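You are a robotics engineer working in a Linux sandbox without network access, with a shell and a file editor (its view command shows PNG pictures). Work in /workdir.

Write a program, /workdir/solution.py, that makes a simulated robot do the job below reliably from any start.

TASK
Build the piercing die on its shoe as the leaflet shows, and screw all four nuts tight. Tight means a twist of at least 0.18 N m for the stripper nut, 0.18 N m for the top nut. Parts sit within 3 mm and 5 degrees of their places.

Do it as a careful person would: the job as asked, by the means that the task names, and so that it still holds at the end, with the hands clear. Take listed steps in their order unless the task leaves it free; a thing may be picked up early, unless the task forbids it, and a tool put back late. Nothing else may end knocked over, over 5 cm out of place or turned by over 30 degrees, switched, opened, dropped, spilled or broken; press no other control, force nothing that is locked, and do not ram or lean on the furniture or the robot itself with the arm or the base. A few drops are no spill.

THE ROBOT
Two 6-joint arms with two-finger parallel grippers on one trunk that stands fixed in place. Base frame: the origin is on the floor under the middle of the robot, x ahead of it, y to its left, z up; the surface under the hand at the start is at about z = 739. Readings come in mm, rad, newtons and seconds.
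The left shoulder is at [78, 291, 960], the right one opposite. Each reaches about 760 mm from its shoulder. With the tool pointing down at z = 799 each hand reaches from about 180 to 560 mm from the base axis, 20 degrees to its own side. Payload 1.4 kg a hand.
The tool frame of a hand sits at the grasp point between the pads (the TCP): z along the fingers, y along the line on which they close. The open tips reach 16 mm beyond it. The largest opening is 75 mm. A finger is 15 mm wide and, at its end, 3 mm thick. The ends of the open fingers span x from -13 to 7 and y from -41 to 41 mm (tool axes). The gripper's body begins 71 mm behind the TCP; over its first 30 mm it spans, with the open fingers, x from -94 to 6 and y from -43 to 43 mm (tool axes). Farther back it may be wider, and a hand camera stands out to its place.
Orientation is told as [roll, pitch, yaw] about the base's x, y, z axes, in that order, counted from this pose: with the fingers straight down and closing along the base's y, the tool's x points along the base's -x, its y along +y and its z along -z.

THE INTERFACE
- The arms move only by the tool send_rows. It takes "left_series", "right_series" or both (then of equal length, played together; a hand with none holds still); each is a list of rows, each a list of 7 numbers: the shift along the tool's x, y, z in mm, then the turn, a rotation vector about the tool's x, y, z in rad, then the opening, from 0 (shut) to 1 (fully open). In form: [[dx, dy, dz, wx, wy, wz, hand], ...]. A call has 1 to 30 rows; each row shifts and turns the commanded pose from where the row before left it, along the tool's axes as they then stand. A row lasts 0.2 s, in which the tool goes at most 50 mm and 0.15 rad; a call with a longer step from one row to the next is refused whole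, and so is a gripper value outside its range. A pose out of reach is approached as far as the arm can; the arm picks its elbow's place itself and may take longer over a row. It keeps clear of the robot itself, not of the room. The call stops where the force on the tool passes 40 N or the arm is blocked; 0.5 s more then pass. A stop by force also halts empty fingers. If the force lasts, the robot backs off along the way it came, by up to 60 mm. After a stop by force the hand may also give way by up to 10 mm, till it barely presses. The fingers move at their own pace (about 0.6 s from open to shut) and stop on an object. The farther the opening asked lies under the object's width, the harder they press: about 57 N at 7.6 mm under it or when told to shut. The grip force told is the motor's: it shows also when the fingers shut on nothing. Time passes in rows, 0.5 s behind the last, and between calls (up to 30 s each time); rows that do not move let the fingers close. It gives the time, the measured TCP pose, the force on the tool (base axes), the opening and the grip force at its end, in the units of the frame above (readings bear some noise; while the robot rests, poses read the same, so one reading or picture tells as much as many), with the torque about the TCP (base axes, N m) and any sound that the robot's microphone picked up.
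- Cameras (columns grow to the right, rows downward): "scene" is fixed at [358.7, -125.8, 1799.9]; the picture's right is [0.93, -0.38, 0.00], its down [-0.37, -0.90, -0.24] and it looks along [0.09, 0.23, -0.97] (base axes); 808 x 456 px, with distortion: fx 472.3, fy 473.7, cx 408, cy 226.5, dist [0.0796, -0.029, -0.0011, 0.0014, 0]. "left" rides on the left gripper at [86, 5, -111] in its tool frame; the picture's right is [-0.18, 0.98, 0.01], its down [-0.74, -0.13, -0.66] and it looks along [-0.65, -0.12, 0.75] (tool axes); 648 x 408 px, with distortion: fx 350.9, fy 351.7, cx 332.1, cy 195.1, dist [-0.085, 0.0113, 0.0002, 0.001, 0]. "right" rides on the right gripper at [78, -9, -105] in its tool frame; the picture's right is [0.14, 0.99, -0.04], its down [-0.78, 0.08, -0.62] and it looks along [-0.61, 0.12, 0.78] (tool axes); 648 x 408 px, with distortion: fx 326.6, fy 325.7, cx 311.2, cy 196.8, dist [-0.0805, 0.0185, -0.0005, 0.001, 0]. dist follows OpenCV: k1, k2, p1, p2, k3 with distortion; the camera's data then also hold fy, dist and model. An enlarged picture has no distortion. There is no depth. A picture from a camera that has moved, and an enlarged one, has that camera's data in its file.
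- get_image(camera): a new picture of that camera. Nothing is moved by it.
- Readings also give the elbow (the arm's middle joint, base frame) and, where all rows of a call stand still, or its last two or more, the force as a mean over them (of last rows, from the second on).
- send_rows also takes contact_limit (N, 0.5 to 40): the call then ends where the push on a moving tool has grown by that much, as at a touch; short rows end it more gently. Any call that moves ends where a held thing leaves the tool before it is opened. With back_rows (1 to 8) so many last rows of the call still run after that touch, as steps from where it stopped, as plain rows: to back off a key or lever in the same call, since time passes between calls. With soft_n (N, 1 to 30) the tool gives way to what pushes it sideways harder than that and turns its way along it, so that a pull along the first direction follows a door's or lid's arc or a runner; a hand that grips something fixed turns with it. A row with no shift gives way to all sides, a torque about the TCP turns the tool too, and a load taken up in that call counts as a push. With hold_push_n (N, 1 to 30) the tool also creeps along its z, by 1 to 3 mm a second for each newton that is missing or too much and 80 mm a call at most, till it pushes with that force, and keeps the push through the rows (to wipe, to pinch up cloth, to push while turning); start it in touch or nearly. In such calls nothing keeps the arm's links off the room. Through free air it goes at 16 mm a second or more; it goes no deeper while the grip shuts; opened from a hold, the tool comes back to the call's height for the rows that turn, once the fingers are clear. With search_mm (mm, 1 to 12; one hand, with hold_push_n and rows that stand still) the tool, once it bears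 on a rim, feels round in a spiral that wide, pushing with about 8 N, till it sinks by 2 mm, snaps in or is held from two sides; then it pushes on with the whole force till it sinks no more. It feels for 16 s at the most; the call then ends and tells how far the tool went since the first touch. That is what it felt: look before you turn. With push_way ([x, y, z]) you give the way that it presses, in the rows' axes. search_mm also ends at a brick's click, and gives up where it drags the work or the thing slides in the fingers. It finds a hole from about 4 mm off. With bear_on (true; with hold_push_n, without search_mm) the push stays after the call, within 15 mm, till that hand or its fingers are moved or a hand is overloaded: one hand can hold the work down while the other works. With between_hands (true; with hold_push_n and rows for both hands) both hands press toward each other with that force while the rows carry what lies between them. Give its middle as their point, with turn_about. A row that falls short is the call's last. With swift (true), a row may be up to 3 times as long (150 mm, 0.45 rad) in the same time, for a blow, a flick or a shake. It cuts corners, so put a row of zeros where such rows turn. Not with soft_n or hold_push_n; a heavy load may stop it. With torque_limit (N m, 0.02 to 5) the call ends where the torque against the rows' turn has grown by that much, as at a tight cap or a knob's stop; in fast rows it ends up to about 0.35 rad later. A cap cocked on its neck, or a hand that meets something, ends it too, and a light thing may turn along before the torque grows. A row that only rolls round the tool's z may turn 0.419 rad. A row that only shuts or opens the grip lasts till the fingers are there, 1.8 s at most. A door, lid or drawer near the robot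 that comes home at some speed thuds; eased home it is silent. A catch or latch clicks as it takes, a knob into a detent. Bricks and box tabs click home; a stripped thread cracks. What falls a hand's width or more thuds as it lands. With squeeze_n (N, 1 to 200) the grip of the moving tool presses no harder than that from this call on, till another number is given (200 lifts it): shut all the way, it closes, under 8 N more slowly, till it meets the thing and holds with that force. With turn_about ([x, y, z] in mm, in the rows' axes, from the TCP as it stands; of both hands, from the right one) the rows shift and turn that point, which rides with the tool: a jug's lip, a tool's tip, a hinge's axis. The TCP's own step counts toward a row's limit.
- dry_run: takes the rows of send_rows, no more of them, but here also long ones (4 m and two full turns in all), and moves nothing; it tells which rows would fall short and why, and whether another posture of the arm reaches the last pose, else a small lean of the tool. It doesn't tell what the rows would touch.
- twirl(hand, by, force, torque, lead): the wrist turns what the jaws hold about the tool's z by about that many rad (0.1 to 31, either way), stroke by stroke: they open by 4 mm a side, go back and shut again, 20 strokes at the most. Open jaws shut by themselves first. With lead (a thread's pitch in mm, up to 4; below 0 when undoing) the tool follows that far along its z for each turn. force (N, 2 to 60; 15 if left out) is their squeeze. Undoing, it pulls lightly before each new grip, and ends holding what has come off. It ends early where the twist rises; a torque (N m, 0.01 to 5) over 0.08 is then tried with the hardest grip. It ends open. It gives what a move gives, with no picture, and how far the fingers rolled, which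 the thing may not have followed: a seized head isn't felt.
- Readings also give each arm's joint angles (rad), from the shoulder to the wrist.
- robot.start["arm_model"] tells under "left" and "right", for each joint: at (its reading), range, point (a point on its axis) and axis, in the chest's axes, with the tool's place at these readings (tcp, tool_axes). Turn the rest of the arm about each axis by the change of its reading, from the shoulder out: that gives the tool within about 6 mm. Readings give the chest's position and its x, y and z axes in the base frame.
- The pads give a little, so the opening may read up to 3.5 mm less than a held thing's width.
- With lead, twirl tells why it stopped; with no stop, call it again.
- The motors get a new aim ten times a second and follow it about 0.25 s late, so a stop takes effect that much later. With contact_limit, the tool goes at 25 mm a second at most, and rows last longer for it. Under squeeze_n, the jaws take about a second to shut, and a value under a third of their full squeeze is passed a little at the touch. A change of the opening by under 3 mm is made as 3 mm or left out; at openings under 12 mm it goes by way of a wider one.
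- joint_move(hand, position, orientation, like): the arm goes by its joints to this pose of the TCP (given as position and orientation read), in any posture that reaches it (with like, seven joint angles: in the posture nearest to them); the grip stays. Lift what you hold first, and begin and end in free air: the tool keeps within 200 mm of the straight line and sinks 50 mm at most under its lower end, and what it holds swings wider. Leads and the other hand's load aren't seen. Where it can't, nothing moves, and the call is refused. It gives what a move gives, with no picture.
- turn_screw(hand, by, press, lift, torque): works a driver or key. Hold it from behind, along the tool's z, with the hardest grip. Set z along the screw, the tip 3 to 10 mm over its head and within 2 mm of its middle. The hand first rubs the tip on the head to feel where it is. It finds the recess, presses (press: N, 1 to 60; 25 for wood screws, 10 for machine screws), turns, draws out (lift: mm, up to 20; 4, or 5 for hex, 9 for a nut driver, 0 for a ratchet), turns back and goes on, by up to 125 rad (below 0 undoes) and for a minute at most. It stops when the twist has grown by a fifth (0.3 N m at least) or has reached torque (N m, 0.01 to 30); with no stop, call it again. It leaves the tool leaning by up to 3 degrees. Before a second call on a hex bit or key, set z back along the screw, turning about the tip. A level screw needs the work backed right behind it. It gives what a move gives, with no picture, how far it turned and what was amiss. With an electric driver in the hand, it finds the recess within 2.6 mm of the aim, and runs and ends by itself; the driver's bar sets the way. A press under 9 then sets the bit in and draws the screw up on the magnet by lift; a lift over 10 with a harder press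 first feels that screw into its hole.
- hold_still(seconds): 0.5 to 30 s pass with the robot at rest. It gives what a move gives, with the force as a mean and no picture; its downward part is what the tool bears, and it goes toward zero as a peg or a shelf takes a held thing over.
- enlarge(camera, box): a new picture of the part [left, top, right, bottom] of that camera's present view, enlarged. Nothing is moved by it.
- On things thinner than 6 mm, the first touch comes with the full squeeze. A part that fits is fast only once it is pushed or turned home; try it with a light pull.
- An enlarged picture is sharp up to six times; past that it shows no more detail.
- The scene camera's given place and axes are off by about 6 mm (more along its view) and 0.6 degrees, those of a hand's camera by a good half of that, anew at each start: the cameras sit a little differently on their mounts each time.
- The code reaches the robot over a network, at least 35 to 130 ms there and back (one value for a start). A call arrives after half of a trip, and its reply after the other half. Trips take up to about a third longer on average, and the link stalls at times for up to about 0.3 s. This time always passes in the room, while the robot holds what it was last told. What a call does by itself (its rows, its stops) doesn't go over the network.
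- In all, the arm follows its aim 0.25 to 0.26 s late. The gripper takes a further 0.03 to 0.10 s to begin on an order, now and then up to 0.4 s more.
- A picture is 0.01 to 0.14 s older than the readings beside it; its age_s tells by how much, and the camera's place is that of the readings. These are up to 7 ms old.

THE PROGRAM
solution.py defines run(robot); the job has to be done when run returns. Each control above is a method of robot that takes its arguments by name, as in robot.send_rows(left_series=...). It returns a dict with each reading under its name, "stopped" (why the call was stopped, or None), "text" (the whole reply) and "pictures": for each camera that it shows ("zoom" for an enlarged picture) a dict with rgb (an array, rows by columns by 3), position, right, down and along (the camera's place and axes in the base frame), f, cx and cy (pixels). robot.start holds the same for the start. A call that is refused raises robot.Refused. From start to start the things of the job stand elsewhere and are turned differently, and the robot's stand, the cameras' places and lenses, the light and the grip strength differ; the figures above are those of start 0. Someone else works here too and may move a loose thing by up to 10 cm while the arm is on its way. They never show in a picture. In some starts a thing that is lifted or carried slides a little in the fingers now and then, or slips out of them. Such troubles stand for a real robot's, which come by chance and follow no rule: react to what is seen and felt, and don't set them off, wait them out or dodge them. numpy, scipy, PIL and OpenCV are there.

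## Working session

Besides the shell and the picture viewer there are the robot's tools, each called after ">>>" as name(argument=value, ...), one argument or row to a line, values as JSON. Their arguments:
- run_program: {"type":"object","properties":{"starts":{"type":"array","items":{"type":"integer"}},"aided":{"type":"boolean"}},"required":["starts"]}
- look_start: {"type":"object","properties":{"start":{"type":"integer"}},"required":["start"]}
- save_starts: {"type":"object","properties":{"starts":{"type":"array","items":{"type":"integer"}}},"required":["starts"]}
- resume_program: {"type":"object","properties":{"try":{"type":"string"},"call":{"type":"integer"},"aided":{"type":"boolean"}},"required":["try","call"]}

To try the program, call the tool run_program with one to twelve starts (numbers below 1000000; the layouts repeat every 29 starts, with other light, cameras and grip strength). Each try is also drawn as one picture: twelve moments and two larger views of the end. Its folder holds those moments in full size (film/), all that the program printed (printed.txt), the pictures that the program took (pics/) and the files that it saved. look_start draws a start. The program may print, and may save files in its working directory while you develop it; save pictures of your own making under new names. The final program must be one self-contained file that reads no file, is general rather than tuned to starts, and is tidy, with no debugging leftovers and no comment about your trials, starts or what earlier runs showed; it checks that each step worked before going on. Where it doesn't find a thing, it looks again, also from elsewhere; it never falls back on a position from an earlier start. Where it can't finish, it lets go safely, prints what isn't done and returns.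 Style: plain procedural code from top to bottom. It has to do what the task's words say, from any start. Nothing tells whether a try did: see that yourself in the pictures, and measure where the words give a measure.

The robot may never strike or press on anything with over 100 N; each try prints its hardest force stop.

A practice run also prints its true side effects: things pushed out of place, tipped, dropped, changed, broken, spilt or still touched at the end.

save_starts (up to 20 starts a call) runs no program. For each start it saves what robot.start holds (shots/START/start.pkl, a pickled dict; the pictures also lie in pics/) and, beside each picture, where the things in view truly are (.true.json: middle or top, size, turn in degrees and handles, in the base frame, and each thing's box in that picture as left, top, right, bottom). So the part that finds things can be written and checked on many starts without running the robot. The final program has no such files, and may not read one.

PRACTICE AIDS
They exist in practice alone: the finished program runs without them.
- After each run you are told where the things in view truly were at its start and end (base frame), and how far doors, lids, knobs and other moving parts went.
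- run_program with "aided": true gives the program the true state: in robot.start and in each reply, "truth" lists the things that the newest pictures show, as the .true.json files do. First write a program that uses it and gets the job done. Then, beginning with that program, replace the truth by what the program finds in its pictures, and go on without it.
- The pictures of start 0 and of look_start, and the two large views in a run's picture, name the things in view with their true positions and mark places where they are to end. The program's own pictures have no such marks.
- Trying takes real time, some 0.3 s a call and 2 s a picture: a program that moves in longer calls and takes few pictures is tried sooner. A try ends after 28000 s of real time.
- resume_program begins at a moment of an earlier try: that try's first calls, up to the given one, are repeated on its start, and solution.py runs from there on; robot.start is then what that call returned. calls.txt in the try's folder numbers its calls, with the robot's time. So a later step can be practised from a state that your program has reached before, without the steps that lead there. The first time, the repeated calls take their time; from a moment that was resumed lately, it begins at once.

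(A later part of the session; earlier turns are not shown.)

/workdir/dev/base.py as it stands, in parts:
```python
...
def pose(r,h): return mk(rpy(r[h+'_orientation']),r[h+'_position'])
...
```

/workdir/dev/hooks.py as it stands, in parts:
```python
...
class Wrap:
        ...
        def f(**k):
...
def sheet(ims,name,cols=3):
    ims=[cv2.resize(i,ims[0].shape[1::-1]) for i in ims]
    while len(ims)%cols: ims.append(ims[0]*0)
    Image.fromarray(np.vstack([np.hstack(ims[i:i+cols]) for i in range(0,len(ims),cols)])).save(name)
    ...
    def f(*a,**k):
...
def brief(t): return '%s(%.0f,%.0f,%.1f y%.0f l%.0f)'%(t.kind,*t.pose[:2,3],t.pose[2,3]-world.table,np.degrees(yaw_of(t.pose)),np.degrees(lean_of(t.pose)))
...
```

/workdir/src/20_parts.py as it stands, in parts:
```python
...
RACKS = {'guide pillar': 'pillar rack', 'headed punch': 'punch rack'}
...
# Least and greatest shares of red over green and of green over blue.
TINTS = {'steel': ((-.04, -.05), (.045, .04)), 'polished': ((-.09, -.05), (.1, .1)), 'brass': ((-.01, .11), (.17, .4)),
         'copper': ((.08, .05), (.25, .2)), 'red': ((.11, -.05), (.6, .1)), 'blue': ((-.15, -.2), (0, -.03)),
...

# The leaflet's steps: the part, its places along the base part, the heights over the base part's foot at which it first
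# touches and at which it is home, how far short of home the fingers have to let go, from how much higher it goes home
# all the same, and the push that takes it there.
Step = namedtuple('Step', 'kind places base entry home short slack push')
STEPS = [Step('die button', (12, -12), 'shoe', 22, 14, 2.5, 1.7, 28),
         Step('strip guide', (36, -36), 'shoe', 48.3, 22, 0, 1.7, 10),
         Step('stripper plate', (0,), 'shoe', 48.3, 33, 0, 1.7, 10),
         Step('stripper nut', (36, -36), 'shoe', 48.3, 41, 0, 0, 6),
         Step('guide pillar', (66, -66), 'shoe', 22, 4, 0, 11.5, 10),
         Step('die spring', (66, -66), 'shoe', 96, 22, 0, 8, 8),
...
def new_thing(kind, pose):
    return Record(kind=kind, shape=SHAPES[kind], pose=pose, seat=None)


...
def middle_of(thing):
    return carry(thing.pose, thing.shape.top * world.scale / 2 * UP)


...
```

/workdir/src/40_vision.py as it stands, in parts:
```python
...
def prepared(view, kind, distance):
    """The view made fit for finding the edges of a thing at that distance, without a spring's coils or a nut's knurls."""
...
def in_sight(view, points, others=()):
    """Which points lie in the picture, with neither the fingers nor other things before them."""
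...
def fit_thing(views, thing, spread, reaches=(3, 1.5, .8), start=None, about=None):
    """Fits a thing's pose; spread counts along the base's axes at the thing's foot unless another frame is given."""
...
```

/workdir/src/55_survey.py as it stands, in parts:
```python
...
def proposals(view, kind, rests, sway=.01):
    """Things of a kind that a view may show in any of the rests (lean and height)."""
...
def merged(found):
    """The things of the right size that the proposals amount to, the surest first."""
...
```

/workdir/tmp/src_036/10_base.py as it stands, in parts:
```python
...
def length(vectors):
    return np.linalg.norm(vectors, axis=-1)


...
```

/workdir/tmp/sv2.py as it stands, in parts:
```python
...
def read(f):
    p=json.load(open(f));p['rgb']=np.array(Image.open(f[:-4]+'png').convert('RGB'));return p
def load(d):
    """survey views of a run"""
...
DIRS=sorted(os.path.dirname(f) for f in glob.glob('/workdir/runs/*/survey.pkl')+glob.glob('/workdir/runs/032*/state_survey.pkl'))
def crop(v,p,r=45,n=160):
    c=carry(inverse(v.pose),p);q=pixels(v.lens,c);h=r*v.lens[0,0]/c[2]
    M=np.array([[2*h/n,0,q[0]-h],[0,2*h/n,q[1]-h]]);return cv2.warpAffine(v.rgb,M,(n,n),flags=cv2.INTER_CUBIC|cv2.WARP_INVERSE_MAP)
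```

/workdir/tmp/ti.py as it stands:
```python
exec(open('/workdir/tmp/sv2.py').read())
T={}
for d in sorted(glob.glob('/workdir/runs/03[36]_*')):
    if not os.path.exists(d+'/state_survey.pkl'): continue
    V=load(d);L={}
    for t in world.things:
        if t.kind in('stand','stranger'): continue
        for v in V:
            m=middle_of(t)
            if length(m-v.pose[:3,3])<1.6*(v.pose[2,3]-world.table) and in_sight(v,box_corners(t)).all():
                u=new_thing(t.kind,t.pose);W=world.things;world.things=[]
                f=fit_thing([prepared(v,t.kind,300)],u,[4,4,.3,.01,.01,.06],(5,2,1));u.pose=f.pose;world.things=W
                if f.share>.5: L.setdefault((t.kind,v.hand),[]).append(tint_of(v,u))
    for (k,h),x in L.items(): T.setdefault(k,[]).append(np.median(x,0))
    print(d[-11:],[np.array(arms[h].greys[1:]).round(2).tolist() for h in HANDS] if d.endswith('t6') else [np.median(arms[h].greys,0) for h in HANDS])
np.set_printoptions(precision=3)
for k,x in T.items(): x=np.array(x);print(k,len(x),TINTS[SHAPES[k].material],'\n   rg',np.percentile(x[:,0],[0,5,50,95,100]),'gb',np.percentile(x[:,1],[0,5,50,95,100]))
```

```bash
cd /workdir && cat >> tmp/ti.py <<'E'
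for k in('die spring','stripper plate','rack'):
    x=np.array(T[k]);print(k,np.sort(np.degrees(np.arctan2(x[:,1],x[:,0]))).round(0),np.sort(x[:,0]-1.5*np.maximum(x[:,1],0)+np.minimum(x[:,1],0)).round(2),np.sort(x[:,0]-.8*np.maximum(x[:,1],0)+np.minimum(x[:,1],0)).round(2),sep='\n')
E
python3 tmp/ti.py | tail -12; cat tmp/s4.py
```

```text
[0.11 0.15 0.15 0.16 0.16 0.17 0.18 0.18 0.2  0.21 0.22 0.22 0.22 0.22 0.22 0.22 0.23 0.23 0.23 0.24 0.24 0.25 0.26 0.26 0.26 0.26 0.26 0.27 0.27 0.29 0.3  0.3 ]
[0.14 0.16 0.16 0.18 0.19 0.21 0.22 0.22 0.22 0.22 0.22 0.22 0.23 0.23 0.24 0.24 0.24 0.24 0.25 0.26 0.26 0.26 0.26 0.26 0.26 0.28 0.28 0.28 0.29 0.3  0.3  0.31]
stripper plate
[25. 28. 31. 32. 33. 33. 33. 35. 36. 37. 40. 41. 41. 42. 47. 47. 47. 49. 51. 54. 54. 55. 56. 57. 57. 62.]
[-0.16 -0.14 -0.14 -0.13 -0.11 -0.11 -0.11 -0.08 -0.08 -0.07 -0.07 -0.05 -0.04 -0.03 -0.03 -0.03 -0.02 -0.01 -0.01  0.    0.    0.01  0.01  0.01  0.03  0.04]
[-0.04 -0.03 -0.03 -0.02 -0.01 -0.01 -0.01  0.    0.01  0.01  0.02  0.02  0.03  0.03  0.04  0.04  0.04  0.05  0.05  0.06  0.06  0.06  0.07  0.07  0.09  0.09]
rack
[34. 36. 36. 40. 40. 41. 44. 45. 46. 47. 49. 51. 51. 51. 51. 53. 53. 54. 57. 57. 59. 64. 64. 65. 68. 68. 69. 70. 71. 72. 74. 79. 84. 87.]
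[-0.13 -0.13 -0.13 -0.12 -0.12 -0.12 -0.11 -0.11 -0.1  -0.09 -0.09 -0.08 -0.07 -0.06 -0.06 -0.06 -0.06 -0.05 -0.05 -0.05 -0.05 -0.04 -0.04 -0.04 -0.03 -0.03 -0.02 -0.02 -0.02 -0.02 -0.01 -0.01 -0.01
 -0.  ]
[-0.06 -0.06 -0.05 -0.05 -0.05 -0.05 -0.04 -0.04 -0.04 -0.04 -0.03 -0.03 -0.02 -0.02 -0.01 -0.01 -0.   -0.   -0.   -0.    0.    0.    0.    0.    0.01  0.01  0.01  0.02  0.02  0.02  0.03  0.03  0.03
  0.04]
exec(open('/workdir/tmp/sv2.py').read())
import resource
for d in DIRS[int(sys.argv[1])::2]:
    V=load(d);world.things=[world.shoe];t0=time.process_time();o=[]
    for st in STEPS[5:6]:
        k=RACKS.get(st.kind,st.kind);perch={'stripper plate':16}.get(st.kind,0)
        C=merged(sum((proposals(v,k,[(0,world.table+perch)]) for v in V[:16]),[]))
        o.append(st.kind[:1]+st.kind.split()[1][:3]+' '+' '.join('%d'%t.worth for t in C[:len(st.places)+1-('rack' in k)]))
    print(d[-7:],' | '.join(o),round(time.process_time()-t0),resource.getrusage(0).ru_maxrss//1000,flush=True)
```

```bash
cd /workdir && cat > tmp/e5.py <<'E'
s=open('/workdir/src/20_parts.py').read();i=s.index("TINTS = {");j=s.index("\n\n# The leaflet")
open('/workdir/src/20_parts.py','w').write(s[:i]+"""TINTS = {'steel': ((-.08, -.075), (.07, .08)), 'polished': ((-.1, -.06), (.12, .15)), 'brass': ((-.06, .075), (.2, .4)),
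         'copper': ((.035, .01), (.25, .23)), 'red': ((.09, -.1), (.6, .14)), 'blue': ((-.15, -.2), (.03, .035)),
         'wood': ((-.03, 0), (.13, .16))}"""+s[j:])
E
python3 tmp/e5.py; cat > tmp/s5.py <<'E'
exec(open('/workdir/tmp/sv2.py').read())
ALL=DIRS+sorted(glob.glob('/workdir/runs/036_*')) if len(sys.argv)<3 else sorted(glob.glob('/workdir/runs/'+sys.argv[2]))
for d in ALL[int(sys.argv[1])::2]:
    V=load(d);old=[t for t in world.things];world.things=[world.shoe];t0=time.process_time();o=[]
    for st in STEPS:
        k=RACKS.get(st.kind,st.kind);perch={'stripper plate':16}.get(st.kind,0)
        C=merged(sum((proposals(v,k,[(0,world.table+perch)]) for v in V[:16]),[]));n=len(st.places)-('rack' in k)
        o.append(st.kind[:1]+st.kind.split()[1][:2]+' '+' '.join('%d'%t.worth for t in C[:n])+''.join('(%d)'%t.worth for t in C[n:n+1] if t.worth>4))
    print(d[-7:],'|'.join(o),round(time.process_time()-t0),flush=True)
E
(python3 tmp/s5.py 0 > tmp/o0 2>&1 & python3 tmp/s5.py 1 > tmp/o1 2>&1; wait); cat tmp/o0 tmp/o1
```

```text
_start0 dbu 58 35|sgu 63 48|spl 141(14)|snu 37 23|gpi 50|dsp 73 61|ppl 162|hpu 53|bpl 33|tnu 35 30 27
start17 dbu 47 34|sgu 110 65|spl 74(4)|snu 42 19|gpi 35|dsp 172 69|ppl 169(5)|hpu 46(6)|bpl 85|tnu 40 38 30
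_start3 dbu 73 21|sgu 47 9|spl 97|snu 41 14|gpi 96|dsp 261 142|ppl 208|hpu 61|bpl 125|tnu 43 40 41
_start8 dbu 54 34|sgu 68 39|spl 123|snu 61 12|gpi 47|dsp 485 141|ppl 137(7)|hpu 98|bpl 99|tnu 82 17 41
_start1 dbu 91 69|sgu 70 39|spl 115|snu 47 19|gpi 271|dsp 268 149|ppl 180(6)|hpu 302|bpl 176|tnu 100 16 51
start19 dbu 71 56|sgu 100 44(12)|spl 125(4)|snu 28 8(5)|gpi 98|dsp 64 54|ppl 366|hpu 128(20)|bpl 23|tnu 44 40
start10 dbu 86 40|sgu 155 147|spl 239|snu 33 5|gpi 374|dsp 216 30|ppl 402|hpu 58|bpl 34|tnu 70 5 37
start13 dbu 61 21|sgu 57 36|spl 100|snu 31 25|gpi 327|dsp 72 57|ppl 385|hpu 239|bpl 57(11)|tnu 19 14 38
start15 dbu 37 19|sgu 119 76|spl 22|snu 70 14|gpi 307|dsp 296 221|ppl 320|hpu 227|bpl 75|tnu 86 50(7) 35
start19 dbu 95 34|sgu 89 12|spl 107|snu 28 9|gpi 141|dsp 45 23|ppl 348|hpu 262(20)|bpl 4|tnu 14 11 36
_start4 dbu 91 81|sgu 51 17|spl 21|snu 66 11|gpi 156(10)|dsp 285 94|ppl 396|hpu 389(12)|bpl 24|tnu 30 36
_start7 dbu 48 45|sgu |spl 76|snu 35 12|gpi 30(9)|dsp 195|ppl 444|hpu 334(16)|bpl 122|tnu  41
_start1 dbu 48 47|sgu 84 28|spl 60|snu 41 18|gpi 120(6)|dsp 220 159|ppl 230|hpu 101(6)|bpl 111|tnu 71 37 28
_start2 dbu 39 39|sgu 71 43|spl 98(8)|snu 23 15|gpi 14|dsp 187 186|ppl 166|hpu 15|bpl 21|tnu 17 15 31
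_start5 dbu 59 41|sgu 73 24|spl 126(7)|snu 31 26|gpi 107|dsp 221 218|ppl 216|hpu 70|bpl 94|tnu 23 14 41
_start9 dbu 40 20|sgu 68 57|spl 83|snu 36 29(10)|gpi 157|dsp 175 106|ppl 243|hpu 20|bpl 122|tnu 42 38 38
start12 dbu 115 69|sgu 86 48|spl 121(5)|snu 41 17(15)|gpi 364|dsp 154 141|ppl 178(5)|hpu 80|bpl 144(14)|tnu 60 11(6) 48
_start3 dbu 73 42|sgu 38 8|spl 111|snu 37 33|gpi 167|dsp 186 110|ppl 212|hpu 273|bpl 161|tnu 39 29 39
start11 dbu 246 46(12)|sgu 69|spl 88|snu 79|gpi 96|dsp 587|ppl 557|hpu 280|bpl 83|tnu 205 103(10) 41
start14 dbu 36 31|sgu 130 40|spl 170|snu 76 35|gpi 286|dsp 191 181|ppl 345(30)|hpu 204(11)|bpl 104|tnu 107 75 44
start17 dbu 112 32|sgu 106 61(16)|spl 56|snu 44 25|gpi 111|dsp 163 75|ppl 207(12)|hpu 58|bpl 196|tnu 69 23(8) 36
_start2 dbu 106 27|sgu 54 45|spl 175|snu 29 8|gpi 100|dsp 494 340|ppl 228|hpu 14|bpl |tnu 21 0 38
_start6 dbu 30 11|sgu 33 29|spl 78|snu 34 9|gpi 116|dsp 8 8|ppl 275(15)|hpu 246|bpl 66|tnu 42 28 34
_start8 dbu 53 35|sgu 37 3|spl 149|snu 13 12|gpi 57|dsp 495 47|ppl 289(10)|hpu 162|bpl 176|tnu 136 7 42
```

```bash
cd /workdir && cat > tmp/s6.py <<'E'
exec(open('/workdir/tmp/sv2.py').read())
ALL=sorted(glob.glob('/workdir/runs/'+sys.argv[2]));ims=[]
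for d in ALL[int(sys.argv[1])::2]:
    V=load(d);old=[t for t in world.things];world.things=[world.shoe];V=V[len(V)%16:][:16]
    for st in STEPS:
        if st.kind in RACKS: continue
        k=st.kind;perch={'stripper plate':16}.get(st.kind,0)
        PV=[proposals(v,k,[(0,world.table+perch)]) for v in V]
        for t in old:
            if t.kind!=k: continue
            w=[sum(u.worth for u in p if length(middle_of(u)-middle_of(t))<15) for p in PV]
            if sum(w)<13:
                o=[]
                for v,x in zip(V,w):
                    r=length(middle_of(t)-v.pose[:3,3])/(v.pose[2,3]-world.table)
                    if r<2 and in_sight(v,middle_of(t)[None])[0]:
                        u=new_thing(k,t.pose);f=fit_thing([prepared(v,k,300)],u,[4,4,.3,.01,.01,.06],(4,2,1));o.append('r%.1f w%.0f s%.2f/%d'%(r,x,f.share,f.count))
                        if len(o)<3: ims.append(crop(v,middle_of(t),60,160))
                print(d[-7:],brief(t),' | '.join(o),flush=True)
pickle.dump(ims,open('/workdir/tmp/i%s.pkl'%sys.argv[1],'wb'))
E
(python3 tmp/s6.py 0 '036*' > tmp/o0 2>&1 & python3 tmp/s6.py 1 '036*' > tmp/o1 2>&1; wait); cat tmp/o0 tmp/o1; python3 - <<'E'
exec(open('/workdir/tmp/sv2.py').read())
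sheet(pickle.load(open('tmp/i0.pkl','rb'))+pickle.load(open('tmp/i1.pkl','rb')),'tmp/a.png',12)
E
```

```text
start10 stripper nut(328,-408,-0.0 y0 l0) r1.0 w5 s0.68/99
start10 top nut(367,209,0.0 y-0 l0) r1.2 w5 s0.67/108
start19 strip guide(360,-173,-0.0 y176 l0) r1.3 w0 s0.08/137 | r1.6 w13 s0.74/155
start19 stripper nut(465,-249,-0.0 y-0 l0) r1.4 w3 s0.28/110 | r1.2 w1 s0.30/103 | r1.1 w4 s0.64/101 | r1.2 w2 s0.10/103 | r1.9 w0 s0.13/118 | r1.8 w0 s0.07/97
start19 backing plate(313,-288,0.0 y27 l0) 
start19 top nut(212,308,0.0 y-0 l0) r1.2 w12 s0.78/108
_start4 stripper nut(377,189,-0.0 y-0 l0) r1.6 w5 s0.67/115 | r1.2 w6 s0.69/102
start11 strip guide(305,226,0.0 y172 l0) r1.3 w0 s0.84/99
start11 stripper nut(345,221,0.0 y0 l0) r1.1 w8 s0.74/102
_start2 stripper nut(346,207,-0.0 y-0 l0) r1.6 w2 s0.15/115 | r1.2 w6 s0.69/103
_start2 backing plate(329,-470,0.0 y78 l0) 
_start6 die button(260,-216,-0.0 y0 l0) r1.3 w12 s0.12/103 | r1.7 w0 s0.68/62
_start6 stripper nut(320,-205,-0.0 y-0 l0) r1.2 w9 s0.76/102
_start8 strip guide(318,163,-0.0 y33 l0) r1.5 w4 s0.61/155 | r1.0 w0 s0.30/69
_start8 stripper nut(351,-251,-0.0 y-0 l0) r1.1 w13 s0.81/101
_start8 top nut(368,326,0.0 y-0 l0) r1.0 w1 s0.56/105 | r1.2 w7 s0.69/107
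```

View /workdir/tmp/a.png

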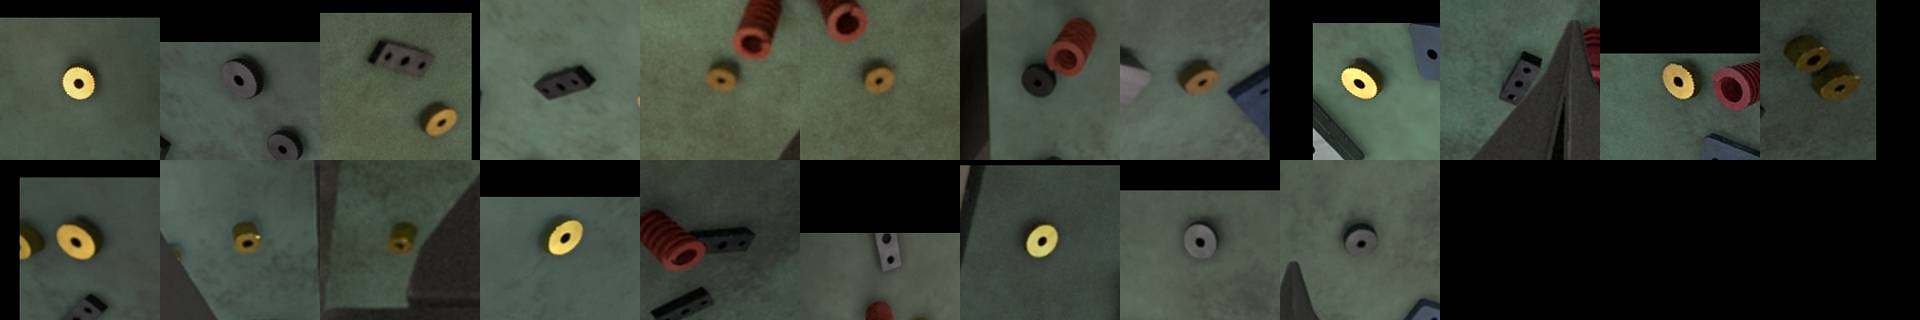

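```bash
cd /workdir && ls && wc -l src/*.py && cat solution.py | head -40
```

```text
dev
pics
runs
shots
solution.py
src
start0
tmp
  102 src/10_base.py
  113 src/20_parts.py
  251 src/30_arm.py
  336 src/40_vision.py
  158 src/50_calib.py
  317 src/55_survey.py
  164 src/60_plan.py
  399 src/70_handle.py
  113 src/80_job.py
 1953 total
def run(robot):
    def show():
        tr=robot.get_image(camera='left').get('truth',[])
        tr=tr if isinstance(tr,list) else sum(tr.values(),[])
        print([(t['name'],t['foot_top_z'],t.get('tilt')) for t in tr if t['name'] in('guide pillar','die shoe')])
    show()
    robot.send_rows(left_series=[[0,0,0,0,0,0,20/75]]*4)
    show()
    robot.hold_still(seconds=1)
    show()
```

```bash
cd /workdir && cat src/80_job.py && cat dev/hooks.py
```

```text
# ----------------------------------------------------------------- the job

def shift_part(grasp):
    grip_part(grasp)
    lift_part(grasp.arm)
    set_down(grasp.arm, grasp.goal)


def choose_grasp(kind, goal, rise):
    """The best grasp on a loose part of a kind; one that has fallen over is first stood up, one that lies awkwardly brought nearer."""
    for thing in loose(kind):
        if lean_of(thing.pose) > .6:
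            tumble = thing.shape.waist and best_tumble(thing)
            if not tumble:
                raise Unfinished('a fallen %s cannot be stood up' % kind)
            shift_part(tumble)
            raise Missing(thing)
    for _ in range(3):
        on_die = [thing for thing in loose(kind) if beside(carry(inverse(world.shoe.pose), middle_of(thing)), solids_of(world.shoe)[0]) < 5]
        things = on_die or loose(kind)
        grasps = [grasp for grasp in (best_grasp(thing, goal, rise) for thing in things) if grasp]
        best = min(grasps, key=lambda grasp: grasp.cost, default=None)
        if best and best.cost < 9 + world.variety:
            break
        relays = [grasp for grasp in (best_relay(thing, goal, rise) for thing in things) if grasp]
        relay = min(relays, key=lambda grasp: grasp.cost, default=None)
        if not relay or best and best.cost < relay.cost + (10 if kind in RACKS else 3):
            break
        shift_part(relay)
        best = None
    if not best:
        raise Unfinished('no %s can be reached' % kind)
    return best


def place_part(step, base, home, entry):
    """Takes a part to its place on the die and lets go; gives the hand, the part and its seat."""
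    grasp = choose_grasp(step.kind, shifted(level(base.pose) @ home, step.short * UP), entry - step.short + 14)
    arm, thing, goal = grasp.arm, grasp.thing, inverse(level(base.pose)) @ grasp.goal
    grip_part(grasp)
    try:
        (start_nut if step.kind.endswith('nut') else insert)(arm, base, goal, entry - step.short, step)
        let_go(arm)
        if step.short:
            press_on_top(arm, thing, step.push)
    except Missing:
        if length(difference(thing.pose, base.pose @ goal)[:2]) > 10:
            raise
        let_go(arm)
    rise_clear(arm)
    return arm, thing, shifted(goal, -step.short * UP)


def fit_part(step, place):
    """Puts a part in its place, screws it tight if it is a nut, and checks that it is home."""
    base, nut = fitted(step.base)[0], step.kind.endswith('nut')
    home = frame(np.array([place, 0, step.home]) * world.scale)
    entry = (step.entry - step.home) * world.scale
    on_stud = [thing for thing in loose(step.kind) if nut and length(difference(thing.pose, base.pose @ home)[:2]) < 11]
    arm, thing, seat = (None, on_stud[0], home) if on_stud else place_part(step, base, home, entry)
    if nut:
        arm = screw_down(thing, base, seat, entry)
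    inspect(arm, thing, base, seat, entry)
    thing.seat = base.seat @ seat


def empty_hands():
    for arm in arms.values():
        if arm.held:
            set_down(arm, best_spot(arm))


def build(step, place):
    """Fits a part, seeking it when it is lost and trying in other ways when that fails."""
    lost, failures, trouble = None, 0, Unfinished('the %s keeps getting lost' % step.kind)
    for _ in range(24):
        world.variety = min(2. * failures, 4.)
        try:
            empty_hands()
            if lacking(step.kind) and (lost or not loose(step.kind)):
                seek(step.kind, lost)
            lost = None
            return fit_part(step, place)
        except Missing as missing:
            lost = missing.args[0]
            world.things = obstacles(lost)
            failures += .2
        except Unfinished as failure:
            trouble, failures = failure, failures + 1
            if failures > 5:
                break
    raise trouble


def run(robot):
    start_up(robot)
    try:
        get_bearings()
        survey()
        for step in STEPS:
            base = fitted(step.base)[0]
            for place in sorted(step.places, key=lambda x: -carry(base.pose, [x, 0, 0])[0]):
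                build(step, place)
        print('The die is built and its four nuts are tight.')
    except (Unfinished, robot.Refused) as trouble:
        left = ['%d x %s' % (len(step.places) - len(fitted(step.kind)), step.kind) for step in STEPS if len(fitted(step.kind)) < len(step.places)]
        print('Stopped because %s. Not fitted: %s.' % (trouble, ', '.join(left)))
    with suppress(Unfinished, Missing, robot.Refused):
        empty_hands()
    for arm in arms.values():
        with suppress(Unfinished, Missing, robot.Refused):
            park(arm)
# development hooks: logging, truth, pictures
import glob,pickle,time,os,sys,traceback
for _f in sorted(glob.glob(SRC+'/*.py')): exec(compile(open(_f).read(),_f,'exec'))
np.set_printoptions(precision=2,suppress=True,linewidth=200)
from PIL import Image
D=Record(calls=0,log=None,truth={},clock=0,npic=0,save=True,t0=time.time(),lastreply=None,verbose=False)
def log(*a):
    if D.log is None: D.log=open('log.txt','w')
    print('[%d %.0f]'%(D.calls,D.clock),*[round(float(x),2) if isinstance(x,(float,np.floating)) else x for x in a],file=D.log,flush=True)
def deg(d): return np.r_[d[:3],np.degrees(d[3:])]
STD=('stopped','text','clock','chest position','chest axes','pictures','truth','arm_model','stops so far')
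class Wrap:
    def __init__(s,r): s.r=r;s.start=r.start;s.Refused=r.Refused
    def __getattr__(s,n):
        def f(**k):
            D.calls+=1
            if time.time()-D.t0>getattr(D,'limit',1e9): raise RuntimeError('dev time limit')
            r=getattr(s.r,n)(**k)
            D.clock=r.get('clock',D.clock)
            if 'truth' in r: D.truth=r['truth']
            ex={a:b for a,b in r.items() if a not in STD and not a.startswith(('left_','right_')) and 'joints allow' not in a}
            if 'left_position' in r: D.lastreply=r
            if r.get('stopped') or (ex and n not in('enlarge','get_image')): log('  !',n,r.get('stopped'),ex)
            return r
        return f
def draw(view,edges):
    im=(255*(view.rgb/255.)**.7).astype(np.uint8)
    for p in edges:
        q=np.round(p).astype(int)
        if 0<=q[0]<im.shape[1]-1 and 0<=q[1]<im.shape[0]-1: im[q[1]:q[1]+2,q[0]:q[0]+2]=(255,0,255)
    return im
def sheet(ims,name,cols=3):
    ims=[cv2.resize(i,ims[0].shape[1::-1]) for i in ims]
    while len(ims)%cols: ims.append(ims[0]*0)
    Image.fromarray(np.vstack([np.hstack(ims[i:i+cols]) for i in range(0,len(ims),cols)])).save(name)
def snap(view,edges,label):
    D.npic+=1
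    if D.save:
        os.makedirs('dbg',exist_ok=True)
        im=draw(view,edges);cv2.putText(im,'%d %s'%(D.npic,label),(4,14),0,.5,(255,255,0),1)
        cv2.imwrite('dbg/%04d.jpg'%D.npic,im[...,::-1],[1,88])
    return D.npic
_fit_thing=fit_thing
def fit_thing(views,thing,spread,*a,**k):
    f=_fit_thing(views,thing,spread,*a,**k)
    if getattr(D,'quiet',0): return f
    ids=[]
    for v in views:
        p,w=visible_edges(v,thing,f.pose,obstacles(thing),2.)
        ids.append(snap(v,edge_pixels(v,f.pose,p,w)[0] if len(p) else [],'%s %.2f'%(thing.kind,f.share)))
    log('   fit',ids,thing.kind,'share',f.share,f.count,'d',deg(difference(thing.pose,f.pose)))
    return f
_sight_fingers=sight_fingers
def sight_fingers(arm,views):
    f=_sight_fingers(arm,views)
    ids=[snap(v,edge_pixels(v,f.pose,*finger_edges(v.opening))[0],'fingers') for v in views]
    for v in views: v.levels={}
    if D.verbose: pickle.dump(views,open('fingers_%s.pkl'%arm.hand,'wb'))
    log('fingers',arm.hand,ids,f.share,f.pose[:3,3],np.sqrt(np.diag(f.covariance))[:3]);return f
def checkpoint(name):
    w={k:v for k,v in vars(world).items() if k!='robot'}
    pickle.dump((w,arms),open('state_%s.pkl'%name,'wb'));log('CHECKPOINT',name,'call',D.calls)
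def restore(robot,path):
    w,a=pickle.load(open(path,'rb'));vars(world).update(w,robot=robot);arms.update(a);cv2.setNumThreads(1)
    for t in world.things: t.shape=SHAPES.get(t.kind,SHAPES['stripper nut'])
def truth_pose(t): return upright(t['centre'][:2]+[t['foot_top_z'][0]],np.radians(t['yaw']))
def truth_things(tr):
    L=[new_thing(t['name'].replace('die shoe','shoe'),truth_pose(t)) for t in tr]
    for k in('guide pillar','headed punch'):
        a,b=[t.pose[:3,3] for t in L if t.kind==k]
        L.append(new_thing('rack',upright(np.r_[(a+b)[:2]/2,L[0].pose[2,3]],np.arctan2(*(a-b)[1::-1]))))
    return L
def guarded(f):
    def run(robot):
        try: f(Wrap(robot))
        except Exception: log(traceback.format_exc());print('EXC',traceback.format_exc().splitlines()[-1])
        log('end cpu',time.process_time(),'wall',time.time()-D.t0,'MB',__import__('resource').getrusage(0).ru_maxrss//1000)
    return run

def wrap(name,after=None,before=None,quiet=False):
    inner=globals()[name]
    def f(*a,**k):
        if before: before(*a,**k)
        n=D.calls;t=time.process_time();D.quiet=getattr(D,'quiet',0)+quiet
        try: r=inner(*a,**k)
        except (Missing,Unfinished) as e:
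            if not hasattr(e,'told'):
                e.told=1;tb=traceback.extract_tb(e.__traceback__)[-1]
                log('RAISE',name,type(e).__name__,getattr(e.args[0],'kind',e.args[0]),'at',tb.name,tb.lineno)
            raise
        finally: D.quiet-=quiet
        D.n=D.calls-n;D.cpu=time.process_time()-t
        if after: after(r,*a,**k)
        return r
    globals()[name]=f
def show(view,thing,label):
    p,w=visible_edges(view,thing,thing.pose,obstacles(thing),2.)
    return snap(view,edge_pixels(view,thing.pose,p,w)[0] if len(p) else [],label)
def brief(t): return '%s(%.0f,%.0f,%.1f y%.0f l%.0f)'%(t.kind,*t.pose[:2,3],t.pose[2,3]-world.table,np.degrees(yaw_of(t.pose)),np.degrees(lean_of(t.pose)))
def tool(p): return '(%.0f,%.0f,%.0f y%.0f t%.0f)'%(*p[:3,3],np.degrees(yaw_of(p)),np.degrees(np.pi-lean_of(p)))
def _keep(v,*a,**k): D.view=v
wrap('look_at',_keep)
wrap('travel',lambda r,arm,goal:log('   travel',arm.hand,tool(goal),'miss',deg(difference(goal,arm.pose)).round(1)))
wrap('steer',lambda r,arm,goal,*a,**k:log('   steer',D.n,deg(difference(goal,arm.pose)).round(1)))
wrap('match_die',lambda r,view,base:log('match_die',r,brief(base),show(view,base,'match'),'cpu',D.cpu),quiet=True)
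wrap('proposals',quiet=True)
wrap('merged',lambda r,f:r and log('cand',r[0].kind,' '.join('%s w%.0f s%.3f'%(brief(t)[len(t.kind):],t.worth,t.size) for t in r[:5])))
wrap('lying_about',lambda r,view,kind,*a:log('lying',[brief(t) for t in r],show(view,r[0],'lying') if r else snap(view,[],'none')))
wrap('height_on_axis',lambda r,arm,thing,*a:log('   height',r,show(D.view,thing,'height %.1f'%r),true_err(thing)),quiet=True)
wrap('calibrate',lambda r,arm:log('CALIB',arm.hand,r,len(world.sightings),'off',np.degrees(arm.offset),'mount',deg(arm.mount_error),'k %.4f'%world.scale,'table',world.table,brief(world.shoe)))
wrap('survey',lambda r:(log('SURVEY',[brief(t) for t in world.things],'lacking',[s.kind for s in STEPS if lacking(s.kind)]),checkpoint('survey')))
wrap('seek',lambda r,kind,lost:log('SEEK found',brief(world.things[-1])),lambda kind,lost:log('SEEK',kind,lost and brief(lost)))
wrap('find_die',None,lambda base,arm=None:log('FIND_DIE',base.kind))
wrap('grip_part',lambda r,g:log('  gripped',g.arm.opening,'of',g.width,brief(g.thing)),
     lambda g:log('GRIP',brief(g.thing),g.arm.hand,'cost',g.cost,'take',tool(g.thing.pose@g.frame),'give',tool(g.goal@g.frame)))
wrap('press_on_top',lambda r,*a:log('  pressed',D.n))
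wrap('bear_down',lambda r,arm,force,floor:log('   bear',D.n,force,push_of(arm),'over floor',arm.pose[2,3]-floor))
wrap('work_in',lambda r,*a:log('  WORK',r,D.n))
def true_err(thing):
    tr=D.truth if isinstance(D.truth,list) else sum(D.truth.values(),[])
    b=fitted('punch plate') or [world.shoe];b=b[0]
    s=[t for t in tr if t['name']==b.kind.replace('shoe','die shoe')];c=[t for t in tr if t['name']==thing.kind]
    if not s or not c: return ''
    c=min(c,key=lambda t:length(t['centre']-middle_of(thing)));p=truth_pose(s[0]);p=upright(p[:3,3],yaw_of(b.pose)+wrapped(yaw_of(p)-yaw_of(b.pose),np.pi))
    e=middle_of(thing)-carry(b.pose@inverse(p),c['centre'])
    return 'ERR %s tilt %s'%(e.round(1),c.get('tilt')) if length(e)<40 else ''
wrap('miss_of',lambda r,arm,base,seat,*a:log('  miss',deg(r).round(1),'axis',on_axis(arm,r).round(1),'push',push_of(arm),true_err(arm.held)))
wrap('set_down',lambda r,arm,goal:log('  set down'),lambda arm,goal:log('SET_DOWN',goal[:3,3]))
wrap('insert',lambda r,*a:log('  inserted'))
wrap('start_nut',lambda r,*a:log('  nut started'))
wrap('stroke',lambda r,arm,nut,sweep,squeeze,pace:log('  stroke',sweep,squeeze,'twist %.3f'%r,'F',arm.force))
wrap('screw_down',lambda r,*a:log('  tight'))
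wrap('inspect')
wrap('choose_grasp')
wrap('fit_part',lambda r,step,place:log('DONE',step.kind,place,'wall %.0f'%(time.time()-D.t0)),lambda step,place:log('FIT',step.kind,place))
wrap('build',lambda r,step,place:checkpoint('%d'%len(fitted())))
job=run
def carry_on(robot,path,until=None):
    restore(robot,path)
    for step in STEPS:
        base=fitted(step.base)[0]
        for place in sorted(step.places,key=lambda x:-carry(base.pose,[x,0,0])[0])[len(fitted(step.kind)):]:
            if until and len(fitted())>=until: return
            build(step,place)
def where(kind):
    tr=world.robot.r.get_image(camera='scene').get('truth',[]);D.calls+=1
    tr=tr if isinstance(tr,list) else sum(tr.values(),[])
    log('TRUTH',kind,[(t['centre'],t.get('tilt')) for t in tr if t['name']==kind])
wrap('seek',None,lambda kind,lost:where(kind))
```

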